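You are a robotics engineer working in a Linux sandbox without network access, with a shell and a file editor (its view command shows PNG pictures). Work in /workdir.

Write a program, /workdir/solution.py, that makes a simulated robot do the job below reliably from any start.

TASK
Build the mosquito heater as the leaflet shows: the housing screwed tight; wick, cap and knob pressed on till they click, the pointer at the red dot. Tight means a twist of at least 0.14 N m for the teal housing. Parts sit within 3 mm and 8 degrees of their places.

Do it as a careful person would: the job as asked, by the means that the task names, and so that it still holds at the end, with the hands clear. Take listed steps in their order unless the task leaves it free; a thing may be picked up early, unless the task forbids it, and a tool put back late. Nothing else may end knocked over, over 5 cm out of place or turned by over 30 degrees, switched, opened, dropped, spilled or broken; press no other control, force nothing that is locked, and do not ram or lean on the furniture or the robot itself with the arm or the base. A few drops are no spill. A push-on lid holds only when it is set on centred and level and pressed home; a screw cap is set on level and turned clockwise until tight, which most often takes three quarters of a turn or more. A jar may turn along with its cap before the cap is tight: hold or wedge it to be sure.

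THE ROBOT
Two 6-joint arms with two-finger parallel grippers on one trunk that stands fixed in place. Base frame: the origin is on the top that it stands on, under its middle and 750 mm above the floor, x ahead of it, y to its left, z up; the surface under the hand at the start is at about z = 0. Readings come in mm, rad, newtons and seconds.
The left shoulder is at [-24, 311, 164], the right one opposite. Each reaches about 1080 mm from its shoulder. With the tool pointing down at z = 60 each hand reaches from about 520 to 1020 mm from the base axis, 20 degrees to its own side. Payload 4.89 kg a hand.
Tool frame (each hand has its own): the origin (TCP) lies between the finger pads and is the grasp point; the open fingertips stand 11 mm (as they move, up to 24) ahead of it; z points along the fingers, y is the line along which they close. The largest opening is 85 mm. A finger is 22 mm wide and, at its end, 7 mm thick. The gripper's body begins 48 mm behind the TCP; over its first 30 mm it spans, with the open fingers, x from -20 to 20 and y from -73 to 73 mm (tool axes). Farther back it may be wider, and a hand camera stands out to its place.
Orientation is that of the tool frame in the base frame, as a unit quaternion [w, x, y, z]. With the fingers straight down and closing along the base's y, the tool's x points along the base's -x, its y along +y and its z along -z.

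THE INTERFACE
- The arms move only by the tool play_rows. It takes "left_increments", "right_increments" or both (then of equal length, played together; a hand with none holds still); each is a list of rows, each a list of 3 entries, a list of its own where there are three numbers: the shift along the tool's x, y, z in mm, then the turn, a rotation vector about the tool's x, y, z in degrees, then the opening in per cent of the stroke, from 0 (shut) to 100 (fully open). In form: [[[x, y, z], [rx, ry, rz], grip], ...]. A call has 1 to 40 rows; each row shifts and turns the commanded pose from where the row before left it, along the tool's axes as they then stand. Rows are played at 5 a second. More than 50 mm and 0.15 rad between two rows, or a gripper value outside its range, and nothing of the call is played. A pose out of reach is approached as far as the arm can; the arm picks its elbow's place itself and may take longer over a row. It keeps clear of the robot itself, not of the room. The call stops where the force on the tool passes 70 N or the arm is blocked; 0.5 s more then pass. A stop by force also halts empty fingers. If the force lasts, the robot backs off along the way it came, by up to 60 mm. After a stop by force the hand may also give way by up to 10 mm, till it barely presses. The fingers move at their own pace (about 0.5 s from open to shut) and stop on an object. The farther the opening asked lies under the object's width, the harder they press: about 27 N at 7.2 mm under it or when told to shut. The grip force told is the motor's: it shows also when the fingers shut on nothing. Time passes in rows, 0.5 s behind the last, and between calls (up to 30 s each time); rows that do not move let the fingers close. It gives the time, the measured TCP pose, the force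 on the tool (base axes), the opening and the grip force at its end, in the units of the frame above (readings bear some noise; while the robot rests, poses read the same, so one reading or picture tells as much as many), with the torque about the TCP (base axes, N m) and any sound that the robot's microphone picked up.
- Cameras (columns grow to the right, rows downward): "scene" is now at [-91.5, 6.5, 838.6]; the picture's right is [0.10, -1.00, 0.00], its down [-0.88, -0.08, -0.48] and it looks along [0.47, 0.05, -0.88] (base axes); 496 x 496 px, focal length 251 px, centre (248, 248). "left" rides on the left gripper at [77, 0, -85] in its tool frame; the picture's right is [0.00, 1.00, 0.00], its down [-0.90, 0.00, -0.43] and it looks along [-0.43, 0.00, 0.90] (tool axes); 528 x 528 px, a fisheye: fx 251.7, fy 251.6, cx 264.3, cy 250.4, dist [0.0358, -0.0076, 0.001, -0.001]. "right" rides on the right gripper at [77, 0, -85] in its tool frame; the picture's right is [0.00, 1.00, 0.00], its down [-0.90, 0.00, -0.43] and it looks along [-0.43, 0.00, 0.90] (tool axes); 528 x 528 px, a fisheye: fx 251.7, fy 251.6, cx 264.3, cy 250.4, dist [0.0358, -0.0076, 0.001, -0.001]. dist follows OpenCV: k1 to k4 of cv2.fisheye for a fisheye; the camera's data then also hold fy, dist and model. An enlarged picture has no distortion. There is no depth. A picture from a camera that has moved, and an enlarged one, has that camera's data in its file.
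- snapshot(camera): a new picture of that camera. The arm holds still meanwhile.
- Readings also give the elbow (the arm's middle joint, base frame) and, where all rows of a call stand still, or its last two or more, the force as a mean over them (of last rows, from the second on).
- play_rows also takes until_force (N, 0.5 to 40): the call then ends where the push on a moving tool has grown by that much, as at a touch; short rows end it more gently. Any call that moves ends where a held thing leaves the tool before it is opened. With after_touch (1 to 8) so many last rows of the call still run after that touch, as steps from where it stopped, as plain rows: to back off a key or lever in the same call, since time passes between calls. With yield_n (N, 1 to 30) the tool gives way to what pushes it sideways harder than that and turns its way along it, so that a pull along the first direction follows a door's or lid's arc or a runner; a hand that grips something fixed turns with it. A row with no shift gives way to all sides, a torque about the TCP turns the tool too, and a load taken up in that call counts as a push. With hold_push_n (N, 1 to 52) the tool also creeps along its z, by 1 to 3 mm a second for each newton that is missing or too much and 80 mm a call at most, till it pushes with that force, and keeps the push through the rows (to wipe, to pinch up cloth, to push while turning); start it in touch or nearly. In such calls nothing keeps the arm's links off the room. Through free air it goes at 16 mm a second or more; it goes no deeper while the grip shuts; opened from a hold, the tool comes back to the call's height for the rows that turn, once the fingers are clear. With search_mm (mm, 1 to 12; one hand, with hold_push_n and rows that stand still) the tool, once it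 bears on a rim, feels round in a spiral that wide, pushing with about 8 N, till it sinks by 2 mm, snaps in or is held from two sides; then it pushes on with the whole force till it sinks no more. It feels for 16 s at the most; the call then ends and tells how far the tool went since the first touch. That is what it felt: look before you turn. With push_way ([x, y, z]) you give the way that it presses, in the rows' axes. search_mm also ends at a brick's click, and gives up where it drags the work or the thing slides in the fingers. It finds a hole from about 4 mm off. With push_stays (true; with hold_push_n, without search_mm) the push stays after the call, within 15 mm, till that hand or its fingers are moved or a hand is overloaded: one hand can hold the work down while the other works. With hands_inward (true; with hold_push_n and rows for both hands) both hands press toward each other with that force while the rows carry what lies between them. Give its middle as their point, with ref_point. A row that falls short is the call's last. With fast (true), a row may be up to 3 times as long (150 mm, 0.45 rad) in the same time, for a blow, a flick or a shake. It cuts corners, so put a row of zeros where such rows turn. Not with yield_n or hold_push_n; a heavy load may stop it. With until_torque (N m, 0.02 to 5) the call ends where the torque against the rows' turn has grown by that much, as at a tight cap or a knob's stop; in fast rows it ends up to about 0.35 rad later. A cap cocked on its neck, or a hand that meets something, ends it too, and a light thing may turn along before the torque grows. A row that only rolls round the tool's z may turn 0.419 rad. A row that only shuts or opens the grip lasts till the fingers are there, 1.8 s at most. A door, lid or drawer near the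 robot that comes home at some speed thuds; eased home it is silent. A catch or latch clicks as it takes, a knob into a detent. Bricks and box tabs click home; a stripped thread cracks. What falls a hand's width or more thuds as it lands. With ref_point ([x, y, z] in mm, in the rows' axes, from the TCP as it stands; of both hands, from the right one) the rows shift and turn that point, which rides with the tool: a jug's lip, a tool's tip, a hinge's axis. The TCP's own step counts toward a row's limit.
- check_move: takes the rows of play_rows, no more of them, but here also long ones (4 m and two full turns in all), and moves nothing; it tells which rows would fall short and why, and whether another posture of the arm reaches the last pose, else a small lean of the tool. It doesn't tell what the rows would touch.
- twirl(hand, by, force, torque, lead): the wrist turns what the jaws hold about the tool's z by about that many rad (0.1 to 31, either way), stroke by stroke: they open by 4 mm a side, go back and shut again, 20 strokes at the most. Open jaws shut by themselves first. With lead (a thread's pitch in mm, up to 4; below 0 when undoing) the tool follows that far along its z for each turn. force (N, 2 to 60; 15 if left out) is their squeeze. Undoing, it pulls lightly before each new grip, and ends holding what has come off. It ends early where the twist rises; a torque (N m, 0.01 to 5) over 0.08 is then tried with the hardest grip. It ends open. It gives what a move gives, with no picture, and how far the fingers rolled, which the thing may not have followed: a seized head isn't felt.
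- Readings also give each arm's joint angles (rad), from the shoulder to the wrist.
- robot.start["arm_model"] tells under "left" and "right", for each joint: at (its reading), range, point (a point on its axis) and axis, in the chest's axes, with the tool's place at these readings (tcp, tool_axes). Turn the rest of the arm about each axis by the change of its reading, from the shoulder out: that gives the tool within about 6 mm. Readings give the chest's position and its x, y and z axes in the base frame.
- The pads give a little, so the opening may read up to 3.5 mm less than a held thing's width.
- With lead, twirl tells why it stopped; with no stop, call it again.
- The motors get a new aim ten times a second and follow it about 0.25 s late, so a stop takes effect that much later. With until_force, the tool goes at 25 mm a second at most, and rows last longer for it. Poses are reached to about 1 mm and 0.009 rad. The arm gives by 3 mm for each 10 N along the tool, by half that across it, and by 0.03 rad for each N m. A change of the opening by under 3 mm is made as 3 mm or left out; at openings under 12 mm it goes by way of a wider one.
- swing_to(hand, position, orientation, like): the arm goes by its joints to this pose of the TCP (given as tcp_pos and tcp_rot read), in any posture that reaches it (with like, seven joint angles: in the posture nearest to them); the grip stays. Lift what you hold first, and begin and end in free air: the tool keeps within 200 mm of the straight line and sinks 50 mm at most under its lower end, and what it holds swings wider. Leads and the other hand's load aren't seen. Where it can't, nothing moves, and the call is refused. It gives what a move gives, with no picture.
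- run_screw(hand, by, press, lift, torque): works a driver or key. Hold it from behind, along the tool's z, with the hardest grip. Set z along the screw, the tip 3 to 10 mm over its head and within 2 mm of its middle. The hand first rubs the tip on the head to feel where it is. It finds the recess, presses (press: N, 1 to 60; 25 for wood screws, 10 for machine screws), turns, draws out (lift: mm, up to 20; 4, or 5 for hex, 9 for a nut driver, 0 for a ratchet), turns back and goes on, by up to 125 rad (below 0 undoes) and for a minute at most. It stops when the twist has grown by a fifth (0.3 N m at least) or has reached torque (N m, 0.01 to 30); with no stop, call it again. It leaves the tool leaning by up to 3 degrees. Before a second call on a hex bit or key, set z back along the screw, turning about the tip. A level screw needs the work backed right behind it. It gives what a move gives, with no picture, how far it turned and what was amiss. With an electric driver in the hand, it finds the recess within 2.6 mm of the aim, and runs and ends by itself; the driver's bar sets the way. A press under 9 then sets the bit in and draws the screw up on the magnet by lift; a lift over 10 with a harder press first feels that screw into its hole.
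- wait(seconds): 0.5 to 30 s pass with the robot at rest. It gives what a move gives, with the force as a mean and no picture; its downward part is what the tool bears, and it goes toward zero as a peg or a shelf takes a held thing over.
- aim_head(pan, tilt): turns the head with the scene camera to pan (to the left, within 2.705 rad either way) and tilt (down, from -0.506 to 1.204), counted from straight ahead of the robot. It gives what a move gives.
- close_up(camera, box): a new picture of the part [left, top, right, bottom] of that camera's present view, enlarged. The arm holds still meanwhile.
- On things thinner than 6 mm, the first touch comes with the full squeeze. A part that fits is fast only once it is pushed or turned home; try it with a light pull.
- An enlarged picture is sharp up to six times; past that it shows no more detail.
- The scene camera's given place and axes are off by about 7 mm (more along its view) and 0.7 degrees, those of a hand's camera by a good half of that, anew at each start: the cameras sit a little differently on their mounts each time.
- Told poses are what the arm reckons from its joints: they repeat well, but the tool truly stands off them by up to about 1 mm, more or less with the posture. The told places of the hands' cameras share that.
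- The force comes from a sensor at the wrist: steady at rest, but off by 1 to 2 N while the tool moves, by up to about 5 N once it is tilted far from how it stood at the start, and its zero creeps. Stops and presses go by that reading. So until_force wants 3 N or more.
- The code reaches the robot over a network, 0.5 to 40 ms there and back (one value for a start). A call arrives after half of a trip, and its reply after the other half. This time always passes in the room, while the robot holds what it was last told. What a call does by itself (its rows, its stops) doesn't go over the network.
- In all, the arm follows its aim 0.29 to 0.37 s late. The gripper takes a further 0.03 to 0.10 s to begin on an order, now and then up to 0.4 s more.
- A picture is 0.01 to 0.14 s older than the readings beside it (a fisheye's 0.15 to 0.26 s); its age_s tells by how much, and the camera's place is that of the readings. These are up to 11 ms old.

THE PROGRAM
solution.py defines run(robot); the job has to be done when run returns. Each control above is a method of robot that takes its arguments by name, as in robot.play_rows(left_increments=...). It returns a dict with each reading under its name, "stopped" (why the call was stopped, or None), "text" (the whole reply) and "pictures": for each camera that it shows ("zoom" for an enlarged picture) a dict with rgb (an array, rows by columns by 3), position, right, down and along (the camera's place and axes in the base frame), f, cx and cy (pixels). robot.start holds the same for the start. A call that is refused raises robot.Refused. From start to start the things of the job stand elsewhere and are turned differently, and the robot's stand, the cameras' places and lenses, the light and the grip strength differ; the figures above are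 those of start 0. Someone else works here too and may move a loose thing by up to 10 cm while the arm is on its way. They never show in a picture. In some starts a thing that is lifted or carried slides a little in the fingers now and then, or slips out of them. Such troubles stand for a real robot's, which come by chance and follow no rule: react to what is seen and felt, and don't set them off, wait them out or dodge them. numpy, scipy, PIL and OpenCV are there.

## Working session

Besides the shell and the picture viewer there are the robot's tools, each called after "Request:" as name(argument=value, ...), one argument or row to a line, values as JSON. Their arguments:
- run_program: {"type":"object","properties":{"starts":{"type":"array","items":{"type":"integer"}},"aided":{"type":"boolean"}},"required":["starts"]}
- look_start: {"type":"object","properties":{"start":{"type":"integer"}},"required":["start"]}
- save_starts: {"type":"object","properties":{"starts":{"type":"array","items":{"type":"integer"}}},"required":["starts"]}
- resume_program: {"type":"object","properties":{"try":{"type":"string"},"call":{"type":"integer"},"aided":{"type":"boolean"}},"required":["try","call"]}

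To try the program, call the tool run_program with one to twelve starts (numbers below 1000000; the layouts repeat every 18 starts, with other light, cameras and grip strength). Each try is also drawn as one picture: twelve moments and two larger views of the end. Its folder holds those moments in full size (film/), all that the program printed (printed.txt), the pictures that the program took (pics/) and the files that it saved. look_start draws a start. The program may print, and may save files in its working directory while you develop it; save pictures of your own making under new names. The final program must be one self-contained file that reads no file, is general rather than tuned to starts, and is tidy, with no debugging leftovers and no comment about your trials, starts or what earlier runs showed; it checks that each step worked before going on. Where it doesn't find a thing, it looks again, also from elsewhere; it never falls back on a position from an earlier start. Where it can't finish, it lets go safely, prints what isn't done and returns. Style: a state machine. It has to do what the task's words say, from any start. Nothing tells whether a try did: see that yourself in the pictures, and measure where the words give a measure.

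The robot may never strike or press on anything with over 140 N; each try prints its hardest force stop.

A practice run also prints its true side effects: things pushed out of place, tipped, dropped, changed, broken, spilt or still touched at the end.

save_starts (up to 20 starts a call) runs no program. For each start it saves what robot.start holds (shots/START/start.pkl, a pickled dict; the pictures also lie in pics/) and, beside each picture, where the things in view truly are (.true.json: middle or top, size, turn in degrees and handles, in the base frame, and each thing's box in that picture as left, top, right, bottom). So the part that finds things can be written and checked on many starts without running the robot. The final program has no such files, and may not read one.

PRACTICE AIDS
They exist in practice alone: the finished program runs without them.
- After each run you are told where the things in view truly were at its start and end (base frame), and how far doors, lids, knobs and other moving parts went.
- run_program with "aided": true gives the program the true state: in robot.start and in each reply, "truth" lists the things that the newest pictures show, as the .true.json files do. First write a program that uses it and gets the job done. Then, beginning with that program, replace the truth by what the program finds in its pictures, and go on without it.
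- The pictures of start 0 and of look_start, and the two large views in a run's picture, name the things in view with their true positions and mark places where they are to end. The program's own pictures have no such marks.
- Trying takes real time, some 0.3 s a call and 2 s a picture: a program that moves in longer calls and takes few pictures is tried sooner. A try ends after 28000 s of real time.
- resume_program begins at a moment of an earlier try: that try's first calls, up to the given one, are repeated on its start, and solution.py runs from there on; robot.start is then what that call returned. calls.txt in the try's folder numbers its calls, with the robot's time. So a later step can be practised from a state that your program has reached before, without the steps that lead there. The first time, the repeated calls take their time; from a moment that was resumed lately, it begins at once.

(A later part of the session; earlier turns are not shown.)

View /tmp/m.png

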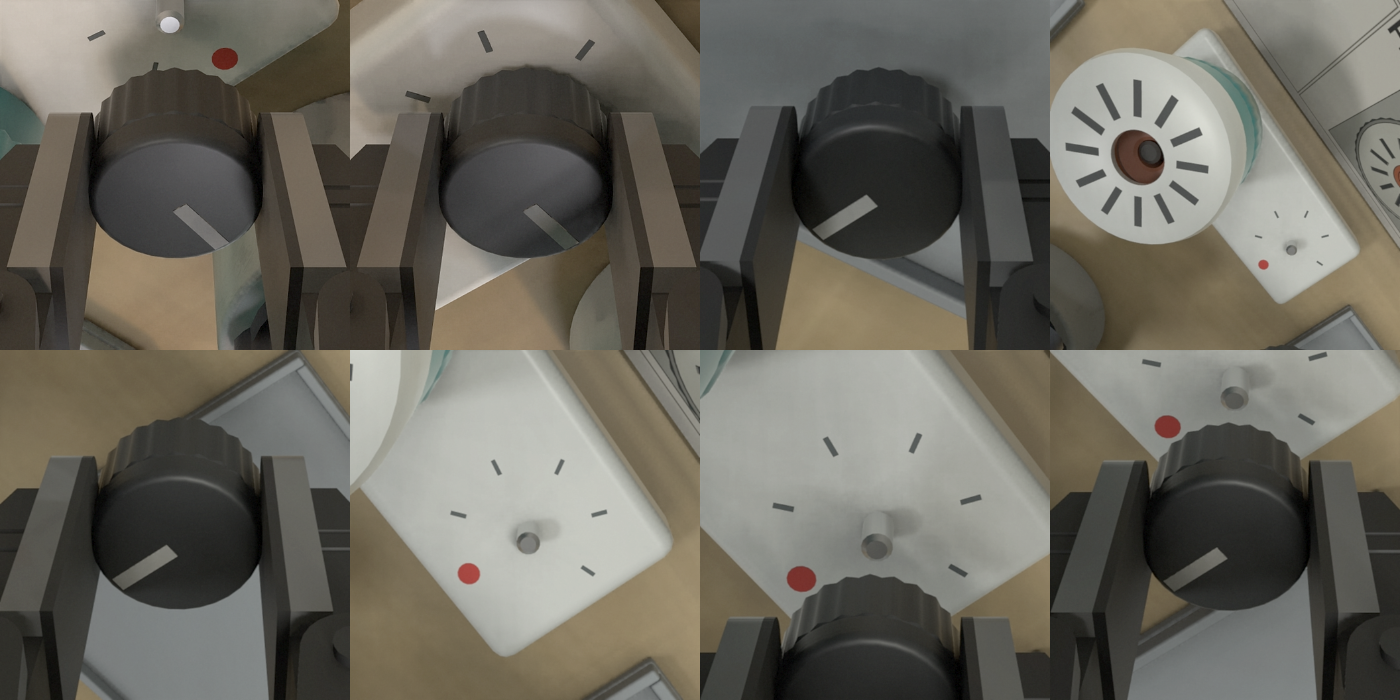

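```bash
cd /workdir && awk '/^FIND knob/,/RECOVER/' runs/019_start17/printed.txt | head -42 | sed 's/stopped in row//; s/(left hand): touch//' | tr -s ' ' | cut -c1-130
```

```text
FIND knob left call 245 t 435 cpu 79
 v73 find_tray [ 79.19 -209.02 0. ] lean 0.0 hd -1.8/0.0 s 0.67/1.00
 stock knob [ 112. -255.] 0.67
 v74 loose knob [ 113.17 -254.76 7.62] lean 0.0 hd -111.3/0.0 s 0.73/0.97
 v74 loose knob [ 111.73 -256.31 14.3 ] lean 180.0 hd 180.0/0.0 s 0.70/1.00
APPROACH knob left call 250 t 439 cpu 81
 hover True [ 113.17 -254.76 34.42 120. 0. ] 180 95
 v75 loose knob [ 111.97 -253.85 7.62] lean 0.0 hd -112.5/0.0 s 0.70/0.85
GRASP knob left call 254 t 450 cpu 82
CARRY knob left call 258 t 457 cpu 82
 v76 held [ 0.6 -0.04 27.07] d [ 0.56 -0.04 -0. ] tilt 1.3 s 0.63/0.97 at [ 48.57 187.91 27.23]
 hover True [167.22 -67.16 54.58 52.14 1.34] 80 1
 v77 foot True [169.58 7.04 0. ] lean 0.0 hd -92.0/0.0 s 0.61/0.89
INSERT knob left call 262 t 462 cpu 84
 v78 held [ 0.89 0.03 27.07] d [0.29 0.07 0. ] tilt 1.0 s 0.67/0.87 at [ -0.73 0.16 155.61]
 v79 dial [166.99 -67.03 24. ] [169.63 6.93 0. ] lean 0.0 hd -92.0/0.0 s 0.85/1.00
 v80 dial [166.81 -67.53 24. ] [169.44 6.42 0. ] lean 0.0 hd -92.0/0.0 s 0.83/1.00
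 v81 held [ 0.96 0.01 27.07] d [ 0.07 -0.02 -0. ] tilt 1.1 s 0.67/0.83 at [-0.75 -0.77 67.32]
 #270 l [168.5, -67.1, 62.1] F [-0.6, -0.4, 0.5] Tz 0.0 w 27.6 31.6 4.0 3 
 #271 l [168.3, -67.3, 61.9] F [0.8, 3.5, 8.0] Tz -0.01 w 27.6 31.6 8.0
 v82 held [ 1.2 0.01 27.04] d [ 0.24 -0.01 -0.03] tilt 2.7 s 0.62/0.89 at [-0.94 -1.2 34.84]
 lowered False [-0.94 -1.2 34.84] hd -0.2
 v83 held [ 1.19 -0.01 27.04] d [-0.01 -0.02 0. ] tilt 2.6 s 0.62/0.90 at [-0.92 -1.2 35.84]
 #277 l [168.3, -67.5, 62.8] F [-1.2, 0.1, 0.2] Tz 0.0 w 27.6 32.1 4.0 3 
 #278 l [167.9, -68.1, 62.2] F [-1.6, 1.6, 5.6] Tz 0.01 w 27.6 31.5 8.0
 v84 held [ 1.98 0.01 26.87] d [ 0.79 0.03 -0.17] tilt 7.9 s 0.58/0.85 at [-0.65 -0.53 35.17]
 lowered False [-0.65 -0.53 35.17] hd -0.7
 v85 held [ 1.99 0.03 26.87] d [0.01 0.02 0. ] tilt 7.9 s 0.58/0.87 at [-0.52 -0.34 36.06]
 #284 l [169.7, -65.1, 61.8] F [-1.3, -0.3, -0.3] Tz 0.02 w 27.6 31.6 4.0 3 
 #285 l [169.5, -65.3, 62.0] F [-1.0, -0.2, 0.3] Tz 0.01 w 27.6 31.3 4.0 2 
 #286 l [169.4, -65.4, 55.1] F [-0.7, -1.0, 0.2] Tz 0.01 w 27.6 32.0 8.0
 v86 held [ 2.06 0.03 26.85] d [ 0.07 -0. -0.02] tilt 8.5 s 0.60/0.96 at [-0.38 -1.13 28.23]
 lowered False [-0.38 -1.13 28.23] hd -0.5
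 v87 held [ 2.13 -0.04 26.85] d [ 0.07 -0.07 -0. ] tilt 8.6 s 0.50/0.81 at [-0.37 -1.03 35.72]
 #291 l [168.3, -67.6, 63.1] F [-1.4, -1.3, 0.1] Tz 0.0 w 27.6 31.8 4.0 2 
 #292 l [168.4, -67.6, 63.1] F [-2.6, 0.8, 8.0] Tz 0.0 w 27.6 32.4 8.0
 v88 held [ 2.16 -0. 26.84] d [ 0.04 0.04 -0.01] tilt 8.8 s 0.48/0.87 at [ 0.51 1. 36.23]
 lowered False [ 0.51 1. 36.23] hd 0.4
 v89 held [ 2.17 -0.01 26.83] d [ 0.01 -0.01 -0.01] tilt 9.0 s 0.53/0.85 at [ 0.6 1.39 38.23]
 #298 l [168.8, -65.1, 61.6] F [-1.1, -0.7, -0.1] Tz 0.02 w 27.6 31.5 4.0 3 
 #299 l [168.7, -65.4, 61.8] F [-1.0, -0.8, 0.2] Tz 0.01 w 27.6 31.7 4.0 2 
 #300 l [169.1, -65.7, 61.0] F [1.4, 0.5, 8.6] Tz 0.01 w 27.6 31.8 8.0
```

```bash
cd /workdir && wc -l src/*.py && cat src/a_model.py src/b_vision.py
```

```text
  208 src/a_model.py
  363 src/b_vision.py
  274 src/c_arm.py
  244 src/d_scene.py
  594 src/e_job.py
   84 src/z_debug.py
 1767 total
"""Builds the mosquito heater in the leaflet's order with two arms.

Things are found by fitting their outlines to pictures of the hand cameras,
which are first calibrated on the heater's foot. A state machine then takes
each part through: find, pick, carry, insert, fasten, inspect.
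Lengths are in mm, angles in degrees, poses are 4 x 4 matrices in the base frame.
"""
import itertools
from dataclasses import dataclass, field, replace
from enum import Enum, auto

import cv2
import numpy as np
from scipy.optimize import least_squares
from scipy.spatial.transform import Rotation

X, Y, Z = np.eye(3)


class Setback(Exception):
    """A step did not work out; the state machine decides how to go on."""


# ---------------------------------------------------------------- geometry

def pose(place=(0, 0, 0), turn=np.eye(3)):
    """Pose(s) from place(s) and rotation matrix or matrices."""
    place = np.asarray(place, float)
    out = np.zeros(np.broadcast_shapes(place.shape[:-1], turn.shape[:-2]) + (4, 4))
    out[..., :3, :3], out[..., :3, 3], out[..., 3, 3] = turn, place, 1
    return out


def about(axis, degrees):
    return Rotation.from_rotvec(np.multiply.outer(np.radians(degrees), axis)).as_matrix()


def shifted(frame, by):
    return pose(by) @ frame


def to_world(frame, points):
    return points @ np.swapaxes(frame[..., :3, :3], -1, -2) + frame[..., None, :3, 3]


def to_local(frame, points):
    return (points - frame[:3, 3]) @ frame[:3, :3]


def point_of(frame, point):
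    return frame[..., :3, 3] + frame[..., :3, :3] @ point


def apart(a, b):
    """Level distance between points."""
    return np.linalg.norm(np.asarray(a)[..., :2] - np.asarray(b)[..., :2], axis=-1)


def unit(vectors):
    return vectors / (np.linalg.norm(vectors, axis=-1, keepdims=True) + 1e-12)


def heading(vector):
    return float(np.degrees(np.arctan2(vector[1], vector[0])))


def lean(frame):
    """Angle between a frame's z and the vertical."""
    return float(np.degrees(np.arccos(np.clip(frame[2, 2], -1, 1))))


def wrapped(degrees):
    return (degrees + 180) % 360 - 180


def grid(*axes):
    return np.stack(np.meshgrid(*axes, indexing="ij"), -1).reshape(-1, len(axes))


# ------------------------------------------------------- the things' shapes

def line_marks(start, end, count):
    """Edge samples (point, tangent) along a straight line."""
    start, end = np.array(start, float), np.array(end, float)
    return [(start + (end - start) * (i + 0.5) / count, unit(end - start)) for i in range(count)]


def circle_marks(middle, radius, count):
    turns = about(Z, np.arange(count) * 360 / count)
    return [(np.add(middle, radius * t[:, 0]), t[:, 1]) for t in turns]


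def square_marks(half, height, count):
    return [mark for t in about(Z, [0, 90, 180, 270])
            for mark in line_marks(t @ (half, -half, height), t @ (half, half, height), count)]


STANDING, LYING, UPSIDE_DOWN = 0, 90, 180


@dataclass
class Shape:
    """A thing in its own frame: z along its axis, from its underside."""
    colour: str
    tubes: list = field(default_factory=list)   # (inner radius, outer radius, from z, to z)
    rims: list = field(default_factory=list)    # circular edges (radius, z)
    marks: list = field(default_factory=list)   # other edges (point, tangent)

    @property
    def radius(self):
        return max(tube[1] for tube in self.tubes)

    @property
    def height(self):
        return max(z for _, z in self.rims)

    @property
    def middle(self):
        return self.height / 2 * Z

    @property
    def reach(self):
        """Radius of the ball around its middle that holds it."""
        return float(np.hypot(self.radius, self.height / 2))

    @property
    def ways(self):
        """The leans at which it can rest."""
        return (STANDING, LYING, UPSIDE_DOWN) if self.tubes[-1][1] > self.height / 4 else (STANDING, LYING)

    def skin(self):
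        """Points on its flanks and along its axis."""
        return np.array([point + z * Z for _, outer, low, high in self.tubes
                         for z in np.linspace(low, high, int((high - low) / 15) + 2)
                         for point in [0 * X, *(about(Z, np.arange(0, 360, 30)) @ (outer * X))]])

    def stacked(self, other, z):
        """This shape with another on its axis at height z."""
        return Shape(self.colour,
                     self.tubes + [(a, b, z + low, z + high) for a, b, low, high in other.tubes],
                     self.rims + [(r, z + h) for r, h in other.rims], self.marks)


# The foot's frame has its origin under the collar and its x toward the dial.
DECK = 24.0
SHAFT = np.array([74.0, 0.0, DECK])
RED_DOT = SHAFT - 20 * Y
FOOT_MIDDLE = np.array([34.0, 0.0, DECK / 2])
FOOT_HALF = np.array([68.0, 30.0, DECK / 2])
DIAL = Shape("white", marks=circle_marks(RED_DOT, 3, 16) + circle_marks(SHAFT + 9 * Z, 3, 12)
             + [mark for t in about(Z, [20, 70, 120, 170, 220]) for side in (-0.6, 0.6)
                for mark in line_marks(SHAFT + t @ (17.3, side, 0), SHAFT + t @ (20.7, side, 0), 3)])
FOOT = replace(DIAL, tubes=[(20.8, 24.3, DECK, 36)], rims=[(20.8, 35.8), (21.6, 37), (23.6, 37), (24.3, 36)])

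TRAY_HALF, TRAY_FLOOR, TRAY_RIM = 85.0, 5.0, 11.0
TRAY = Shape("grey", marks=square_marks(TRAY_HALF, TRAY_RIM, 12)
             + square_marks(TRAY_HALF - 4, TRAY_RIM, 6))
HOLDER_RADIUS, HOLDER_TOP, HOLDER_FLOOR = 14.0, 54.0, 8.0

# The leaflet's frame lies in the middle of its lower edge, with x toward its back.
LEAFLET_HALF, LEAFLET_LENGTH, LEAFLET_LEAN = 210.0, 297.0, about(Y, 27)
LEAFLET = Shape("white", marks=line_marks(-LEAFLET_HALF * Y, LEAFLET_HALF * Y, 30)
                + [mark for y in (-LEAFLET_HALF, LEAFLET_HALF)
                   for mark in line_marks(y * Y, y * Y + LEAFLET_LEAN @ (100 * Z), 8)])


@dataclass(eq=False)
class Part:
    name: str
    shape: Shape
    width: float        # where it is gripped
    tips: float         # height on the part that the fingertips reach down to
    entry: float = 0    # height of its underside over the table where it starts to engage,
    rest: float = 0     # where it comes to rest,
    seat: float = 0     # and where it is home
    fastening: str = ""


PARTS = [
    Part("refill", Shape("yellow", [(0, 20.2, 0, 38), (0, 15, 38, 44), (4.1, 9, 46, 56)],
                         [(20.1, 0.5), (20.2, 17), (20.2, 35), (9, 46), (9, 56), (5.1, 56), (4.1, 55)]),
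         width=40.4, tips=18, entry=37, rest=24, seat=24),
    Part("wick", Shape("dark", [(0, 3.5, 0, 46), (0, 7.5, 46, 55), (0, 3.5, 55, 79)],
                       [(3.4, 0.8), (7.5, 45.8), (7.1, 55), (3.5, 55), (3.5, 79), (2.5, 80)]),
         width=7, tips=57, entry=80, rest=35, seat=34, fastening="press"),
    Part("housing", Shape("teal", [(25, 29, 0, 70.5), (4.35, 25.3, 70.5, 73.5)],
                          [(29, 0), (25.5, 0), (29, 70.5), (25.3, 70.5), (25.3, 73.5), (24.3, 74.5),
                           (5.35, 74.5), (4.35, 73.5)]),
         width=58, tips=46, entry=44, rest=30.5, seat=24.5, fastening="screw"),
    Part("ring", Shape("clay", [(4.35, 11, 0, 15)],
                       [(11, 0), (5.35, 0), (4.35, 1), (11, 15), (10, 16), (5.35, 16), (4.35, 15)]),
         width=22, tips=3, entry=114, rest=99, seat=99),
    Part("shield", Shape("grey", [(11.8, 14.85, 0, 17.2)],
                         [(14.85, 0), (12.6, 0), (11.8, 0.8), (14.85, 17.6), (14.45, 18), (12.6, 18),
                          (11.8, 17.2)]),
         width=29.7, tips=3, entry=115, rest=99, seat=99),
    Part("cap", Shape("white", [(25.5, 29.1, 0, 26), (8, 27.5, 26, 27.5)],
                      [(29.1, 0), (26, 0), (27.55, 27.5), (8, 30)]),
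         width=58, tips=6, entry=99, rest=96.5, seat=95, fastening="press"),
    Part("knob", Shape("dark", [(0, 13.85, 0, 10), (0, 13.6, 10, 14.5)], [(13.85, 0), (12.8, 15.6)]),
         width=28, tips=3, entry=33, rest=25.5, seat=24, fastening="press"),
]
REFILL, WICK, HOUSING, RING, SHIELD, CAP, KNOB = PARTS
COLLAR = Part("collar", FOOT, width=48.6, tips=DECK + 3)

POINTER = [(0.85, -1.45, 16.1), (12.2, -1.45, 16.1), (12.2, 1.45, 16.1), (0.85, 1.45, 16.1)]
POINTED_KNOB = replace(KNOB.shape, marks=[mark for i, count in enumerate((2, 10, 2, 10))
                                          for mark in line_marks(POINTER[i - 1], POINTER[i], count)])
# ------------------------------------------------------------------ vision

class View:
    """An enlarged picture of a hand camera, with the camera's mounting error taken out."""

    def __init__(self, picture, mount):
        axes = np.column_stack([picture[k] for k in ("right", "down", "along")])
        self.told = pose(picture["position"], Rotation.from_matrix(axes).as_matrix())
        self.mount = mount
        self.focal = picture["f"]
        self.centre = np.array([picture["cx"], picture["cy"]]) - 0.5
        self.rgb = np.asarray(picture["rgb"], np.float32)
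        self.tone = np.sqrt(self.rgb + 4)
        self.free = np.ones(self.rgb.shape[:2], np.float32)
        self._edges, self._colours = {}, {}

    @property
    def camera(self):
        return self.told @ self.mount

    @property
    def eye(self):
        return self.camera[:3, 3]

    def project(self, points):
        local = to_local(self.camera, points)
        return self.centre + self.focal * local[..., :2] / np.maximum(local[..., 2:], 1)

    def scale(self, point):
        """Pixels per mm at a point."""
        return self.focal / max(to_local(self.camera, point)[2], 30)

    def block(self, points):
        """Leave out what the convex hull of these points covers."""
        hull = cv2.convexHull(np.clip(self.project(points), -5000, 5000).astype(np.int32))
        cv2.fillConvexPoly(self.free, hull, 0)

    @staticmethod
    def sample(image, pixels):
        flat = pixels.reshape(-1, 2).astype(np.float32)
        rows = np.resize(flat, (len(flat) // 4096 + 1, min(len(flat), 4096), 2))
        values = cv2.remap(image, rows, None, cv2.INTER_LINEAR).reshape((-1,) + image.shape[2:])
        return values[:len(flat)].reshape(pixels.shape[:-1] + image.shape[2:])

    def edges(self, blur):
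        """Saturating edge strength, as a vector at twice the gradient's angle."""
        level = max(round(2 * np.log2(blur)), 0)
        if level not in self._edges:
            sigma = 2 ** (level / 2)
            smooth = cv2.GaussianBlur(self.tone, (0, 0), sigma) * sigma / 8
            gx, gy = cv2.Sobel(smooth, -1, 1, 0), cv2.Sobel(smooth, -1, 0, 1)
            xx, yy, xy = (gx * gx).sum(2), (gy * gy).sum(2), (gx * gy).sum(2)
            size = np.sqrt(xx + yy + 1e-9)
            self._edges[level] = np.dstack([xx - yy, 2 * xy]) / (size * (size + 0.35))[..., None]
        return self._edges[level]

    def colour(self, name):
        """Mask of a colour class; the tests are loose, for the light varies."""
        if not self._colours:
            smooth = cv2.GaussianBlur(self.rgb, (0, 0), 1) + 3
            r, g, b = np.moveaxis(smooth, 2, 0)
            grey = smooth.max(2) < 1.45 * smooth.min(2)
            masks = {
                "yellow": (b < 0.36 * g) & (r > 0.95 * g) & (r < 1.7 * g),
                "teal": (g > 1.35 * r) & (b > 1.25 * r),
                "clay": (r > 1.5 * g) & (b > 0.45 * g),
                "red": (r > 1.7 * g) & (b > 0.7 * g),
                "grey": grey,
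                "white": grey & (g > 0.75 * np.median(g)),
                "dark": grey & (g < 1.1 * np.median(g)),
            }
            self._colours = {key: mask.astype(np.float32) for key, mask in masks.items()}
        return self._colours[name]

    def shows(self, name, points):
        return self.sample(self.colour(name), self.project(points))

    def warmth(self, points):
        red, _, blue = np.moveaxis(self.sample(self.rgb, self.project(points)), -1, 0)
        return (red - blue) / (red + blue + 6)


def hidden_by(tubes, points, eye):
    """Which points lie behind the tubes as seen from eye, all in the tubes' frame."""
    way = eye - points
    rise = np.where(np.abs(way[..., 2]) < 1e-6, 1e-6, way[..., 2])
    a = (way[..., :2] ** 2).sum(-1) + 1e-9
    b = (way[..., :2] * points[..., :2]).sum(-1)
    c = (points[..., :2] ** 2).sum(-1)
    hidden = np.zeros(a.shape, bool)
    for inner, outer, low, high in tubes:
        t0, t1 = (low + 0.1 - points[..., 2]) / rise, (high - 0.1 - points[..., 2]) / rise
        t0, t1 = np.maximum(np.minimum(t0, t1), 0), np.minimum(np.maximum(t0, t1), 1)
        near, first, last = (c + t * (2 * b + a * t) for t in (np.clip(-b / a, t0, t1), t0, t1))
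        hidden |= (t1 > t0) & (near < (outer - 0.2) ** 2) & (np.maximum(first, last) > (inner + 0.2) ** 2)
    return hidden


def outline(shape, poses, eye, density=1.0):
    """Edge points, tangents and their visibility for each pose of a shape."""
    marks = list(shape.marks)
    for radius, z in shape.rims:
        marks += circle_marks((0, 0, z), radius, int(density * (10 + 0.8 * radius)))
    marks = np.broadcast_to(np.array(marks, np.float32), (len(poses), len(marks), 2, 3))
    points, tangents = [marks[:, :, 0]], [marks[:, :, 1]]
    eyes = np.einsum("ni,nij->nj", eye - poses[:, :3, 3], poses[:, :3, :3]).astype(np.float32)
    bearing, distance = np.arctan2(eyes[:, 1], eyes[:, 0]), np.hypot(eyes[:, 0], eyes[:, 1])
    for (_, radius, low, high), side in itertools.product(shape.tubes, (-1, 1)):
        angle = (bearing + side * np.arccos(radius / np.maximum(distance, radius)))[:, None]
        z = np.linspace(low, high, int(density * (high - low) / 5) + 2, dtype=np.float32)[1:-1]
        flank = np.stack(np.broadcast_arrays(radius * np.cos(angle), radius * np.sin(angle), z), -1)
        points.append(flank)
        tangents.append(np.broadcast_to(Z, flank.shape))
    points, tangents = np.concatenate(points, 1), np.concatenate(tangents, 1)
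    visible = ~hidden_by(shape.tubes, points, eyes[:, None])
    return points, tangents, visible


def drawn(view, poses, points, tangents):
    """Pixels and edge normals of outline points."""
    pixels = view.project(to_world(poses, points))
    along = unit(view.project(to_world(poses, points + 0.1 * tangents)) - pixels)
    return pixels, along[..., ::-1] * (1, -1)


def likeness(view, shape, poses, blur):
    """How well the picture's edges, blurred by so many pixels, follow the outline at each pose."""
    scores = []
    for batch in np.array_split(poses, len(poses) // 1500 + 1):
        points, tangents, visible = outline(shape, batch, view.eye)
        pixels, normals = drawn(view, batch, points, tangents)
        seen = visible * view.sample(view.free, pixels)
        edge = view.sample(view.edges(blur), pixels)
        nx, ny = normals[..., 0], normals[..., 1]
        match = edge[..., 0] * (nx * nx - ny * ny) + edge[..., 1] * 2 * nx * ny
        scores.append((match * seen).sum(1) / (0.7 * seen.sum(1) + 0.3 * visible.sum(1) + 1))
    return np.concatenate(scores)


def colour_share(view, shape, poses):
    """Share of a round shape's surface that shows its colour, for each pose."""
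    points = np.array([((inner + 3 * outer) / 4 * np.cos(a), (inner + 3 * outer) / 4 * np.sin(a), z)
                       for inner, outer, low, high in shape.tubes
                       for z in (0.7 * low + 0.3 * high, high - 1) for a in np.arange(5) * 0.4 * np.pi])
    return view.shows(shape.colour, to_world(poses, points)).mean(1)


@dataclass
class Freedom:
    """The ways in which a pose may vary, each counted in mm."""
    shifts: tuple
    turns: tuple = ()
    pivot: tuple = (0, 0, 0)    # in the thing's frame
    lever: float = 30.0         # turns count as the travel at this distance

    def __len__(self):
        return len(self.shifts) + len(self.turns)

    def vary(self, frame, amounts):
        amounts, count = np.atleast_2d(amounts), len(self.shifts)
        turn = Rotation.from_rotvec(
            amounts[:, count:] @ np.reshape(self.turns, (-1, 3)) / self.lever).as_matrix() @ frame[:3, :3]
        pivot = frame[:3, :3] @ self.pivot + frame[:3, 3]
        return pose(pivot + amounts[:, :count] @ np.array(self.shifts) - turn @ self.pivot, turn)

    def around(self, frame, spans, step):
        return self.vary(frame, grid(*(step * np.arange(-(s // step), s // step + 1) for s in spans)))


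@dataclass
class Fit:
    """A pose found in a picture, with the edge points that bear it out."""
    frame: np.ndarray
    score: float = 0.0      # likeness at the finest scale
    support: float = 0.0    # share of the outline that lies on an edge
    points: np.ndarray = None
    pixels: np.ndarray = None
    normals: np.ndarray = None

    @property
    def evidence(self):
        """Grows with the length of outline that matches, so that unlike poses can be compared."""
        return (self.score - 0.2) * len(self.points) / self.support if self.support else -np.inf

    def convinces(self, score=0.33, support=0.65):
        return self.score >= score and self.support >= support

    def misses(self, view, frame):
        """Distance in pixels of each edge point from its outline at this pose."""
        return ((view.project(to_world(frame, self.points)) - self.pixels) * self.normals).sum(-1)


def nearest_edges(view, shape, frame, window):
    """Pair the outline with the edges within a window (pixels) of it."""
    points, tangents, visible = (v[0] for v in outline(shape, frame[None], view.eye, 2.0))
    pixels, normals = drawn(view, frame, points, tangents)
    seen = visible & (view.sample(view.free, pixels) > 0.9)
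    points, pixels, normals = points[seen], pixels[seen], normals[seen]
    if len(points) < 12:
        return Fit(frame, 0, 0, points, pixels, normals)
    offsets = 0.5 * np.arange(-int(2 * window) - 3, int(2 * window) + 4)
    across = pixels[:, None] + offsets[:, None] * normals[:, None]
    sideways = (normals[:, ::-1] * (1, -1))[:, None]
    smooth = cv2.GaussianBlur(view.tone, (0, 0), 0.8)
    profile = np.mean([view.sample(smooth, across + s * sideways) for s in (-2, -1, 0, 1, 2)], 0)
    slope = np.linalg.norm(profile[:, 2:] - profile[:, :-2], axis=-1)
    before, here, after, offsets = slope[:, :-2], slope[:, 1:-1], slope[:, 2:], offsets[2:-2]
    peaks = (here >= before) & (here > after) & (here > 0.12)
    best = np.arange(len(here)), (peaks * np.sqrt(here) * np.exp(-(offsets / window) ** 2)).argmax(1)
    bend = np.minimum(before[best] - 2 * here[best] + after[best], -1e-6)
    offset = offsets[best[1]] + 0.25 * (before[best] - after[best]) / bend
    found = peaks[best]
    return Fit(frame, 0, found.sum() / max(seen.sum(), 0.3 * visible.sum()), points[found],
               (pixels + offset[:, None] * normals)[found], normals[found])


def polish(view, shape, frame, freedom):
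    """Draw a nearly right pose onto the picture's edges."""
    scale = view.scale(frame[:3, 3])
    for window in (0.7, 0.5, 0.35, 0.35):
        fit = nearest_edges(view, shape, frame, max(window * scale, 1.2))
        if len(fit.points) < 12:
            return Fit(frame)
        miss = fit.misses(view, frame) / scale
        slopes = (fit.misses(view, freedom.vary(frame, 0.01 * np.eye(len(freedom)))) / scale - miss) / 0.01
        weighted = slopes / (1 + (miss / max(0.15, 0.5 / scale)) ** 2)
        step = np.linalg.solve(weighted @ slopes.T + 0.02 * np.eye(len(freedom)), -weighted @ miss)
        frame = freedom.vary(frame, step)[0]
    fit.frame, fit.score = frame, float(likeness(view, shape, frame[None], 0.25 * scale)[0])
    return fit


def best_of(fits):
    """Of the fits that score about the best, the one with the most evidence."""
    top = max(fit.score for fit in fits)
    return max((fit for fit in fits if fit.score >= top - 0.05), key=lambda fit: fit.evidence)


def best_fit(view, shape, poses, freedom, step, keep=8):
    """Search coarse to fine, from poses that lie about one step apart."""
    if not len(poses):
        return Fit(pose())
    scale = view.scale(poses[:, :3, 3].mean(0))
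    neighbours = grid(*[(-1, 0, 1)] * len(freedom))
    while True:
        scores = likeness(view, shape, poses, 0.5 * step * scale)
        ranked = poses[np.argsort(-scores)[:50 * keep]]
        if step * scale < 0.8 or step < 0.3:
            return best_of([polish(view, shape, frame, freedom) for frame in ranked[:2]])
        kept = []
        while len(ranked) and len(kept) < keep:
            kept.append(ranked[0])
            gap = np.abs((ranked - ranked[0]) * (freedom.lever, freedom.lever, freedom.lever, 1))
            ranked = ranked[gap.max((1, 2)) > 0.9 * step]
        step *= 0.6
        poses = np.concatenate([freedom.vary(frame, step * neighbours) for frame in kept])


def places_near(middle, radius, step):
    """Points on the table's top around a middle."""
    span = np.arange(-radius, radius + step / 2, step)
    places = grid(span, span, [0.0])
    return places[apart(places, 0 * X) <= radius] + (*middle[:2], 0)


DEPTH_STRIDE = 4    # a shift along the line of sight shows so much less than one across it
FLAT, UPRIGHT = Freedom((X, Y)), Freedom((X, Y, Z))
FOOT_FREEDOM = Freedom((X, Y), (Z,), FOOT_MIDDLE, 40)


def find_foot(view, shape, near, radius, calibrated):
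    """Look for the foot, starting from its red dot. An uncalibrated camera sees it at a wrong height."""
    poses, turns = [], about(Z, np.arange(0, 360, 2))
    for z in [0] if calibrated else range(-24, 25, 8):
        dots = places_near(near, radius, 2) + (DECK + z) * Z
        for dot in dots[view.shows("red", dots) > 0.5]:
            if view.shows("grey", dot + turns[::20] @ (6 * X)).mean() > 0.6:
                poses.extend(pose(dot - turns @ RED_DOT, turns))
    freedom = FOOT_FREEDOM if calibrated else replace(FOOT_FREEDOM, shifts=UPRIGHT.shifts)
    return best_fit(view, shape, np.array(poses), freedom, 2)


def find_tray(view, near):
    places = places_near(near, 110, 4)
    floor = grid([-50, 0, 50], [-50, 0, 50], [TRAY_FLOOR])
    places = places[view.shows("grey", places[:, None] + floor).mean(1) > 0.5]
    poses = pose(places[:, None], about(Z, np.arange(-45, 45, 3))).reshape(-1, 4, 4)
    return best_fit(view, TRAY, poses, Freedom((X, Y), (Z,), lever=TRAY_HALF), 4)


def find_leaflet(view, near):
    poses = pose(places_near(near, 120, 5)[:, None], about(Z, np.arange(-16, 17, 2))).reshape(-1, 4, 4)
    edge = grid([0], np.linspace(-0.9, 0.9, 9) * LEAFLET_HALF, [0])
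    paper, table = (np.median(view.warmth(to_world(poses, edge + x * X)), 1) for x in (12, -12))
    contrast = table - paper
    return best_fit(view, LEAFLET, poses[contrast >= 0.4 * contrast.max()],
                    Freedom((X, Y), (Z,), lever=0.7 * LEAFLET_HALF), 5)


def resting(shape, places, way):
    """Poses of a round shape that rests in one of the three ways with its middle over the places."""
    turns = about(Z, np.arange(0, 360, 150 / shape.reach) if way == LYING else [0]) @ about(Y, way)
    lift = shape.radius if way == LYING else shape.height / 2
    return pose(places[:, None] + lift * Z - turns @ shape.middle, turns).reshape(-1, 4, 4)


def with_pointer(view, fit, freedom):
    """A knob's fit turned so that its x lies along the white pointer; void where there is none."""
    angles = np.arange(0, 360, 1.0)
    spokes = to_world(fit.frame @ pose(turn=about(Z, angles)), grid(np.arange(5, 11.5), [-1, 1], [16]))
    light = view.sample(view.rgb, view.project(spokes)).mean((1, 2))
    if light.max() <= 1.4 * np.median(light):
        return Fit(fit.frame)
    frame = fit.frame @ pose(turn=about(Z, angles[light.argmax()]))
    return polish(view, POINTED_KNOB, frame, replace(freedom, turns=(*freedom.turns, frame[:3, 2])))


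def is_part(part, fit, surely=False):
    """The wick is thin and dark, so its edges are fainter than those of the other parts."""
    if part is WICK:
        return fit.convinces(0.33, 0.62) if surely else fit.convinces(0.24, 0.55)
    return fit.convinces(0.47, 0.84) if surely else fit.convinces()


def fit_loose(view, part, guess, spans):
    """A loose part's pose within spans (x, y, z) of a guess; it may lean on something.

    With no span in z it keeps the guess's height, unless the picture speaks against that.
    """
    shape, poses = part.shape, UPRIGHT.around(guess, spans, 1.5)
    fit, freedom = best_fit(view, shape, poses, UPRIGHT, 1.5), UPRIGHT
    if not spans[2] and abs((fit.frame - guess)[2, 3]) < 2.5:
        fit, freedom = best_fit(view, shape, poses, FLAT, 1.5), FLAT
    on_end = not 1 < lean(guess) < 179
    if not (on_end and is_part(part, fit, surely=True)):
        free = Freedom((X, Y, Z), tuple(guess[:3, :2].T), shape.middle, shape.reach)
        leaning = best_fit(view, shape, poses, free, 2.5, keep=4)
        if leaning.score > fit.score + (0.08 if on_end else 0):
            fit, freedom = leaning, free
    return with_pointer(view, fit, freedom) if part is KNOB and lean(fit.frame) < 45 else fit


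def fit_gripped(view, part, guess, pads):
    """A part's pose between the pads. It counts as slid only where the picture calls for that."""
    x, y, z = pads[:3, :3].T
    pointed = part is KNOB and guess[:3, 2] @ z < -0.85
    shape = POINTED_KNOB if pointed else part.shape
    swivel = Freedom((x, y), (y,), to_local(guess, pads[:3, 3]), shape.reach)
    ray = unit(point_of(guess, shape.middle) - view.eye)
    slide = Freedom((np.cross(y, ray), y, DEPTH_STRIDE * ray))
    both = Freedom(slide.shifts, (y,), shape.middle, shape.reach)
    step, ranked = 0.5 + shape.reach / 40, []
    for freedom, spans, handicap in ((swivel, None, 0), (slide, (14, 0, 4), 0.02),
                                     (swivel, (0, 0, 0.7 * shape.reach), 0.03),
                                     (both, (18, 0, 5, 0.6 * shape.reach), 0.05)):
        fit = (best_fit(view, shape, freedom.around(guess, spans, step), freedom, step) if spans
               else polish(view, shape, guess, freedom))
        fit = with_pointer(view, fit, freedom) if pointed else fit
        shift = point_of(fit.frame, swivel.pivot) - pads[:3, 3]
        across, deep = abs(shift @ slide.shifts[0]), abs(shift @ ray)
        handicap += 0.05 * (not spans and abs(shift @ x) > 0.7) + 0.1 * (deep > 0.7 + 3 * across)
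        ranked.append((fit.score - handicap, fit))
    return max(ranked, key=lambda entry: entry[0])[1]
```

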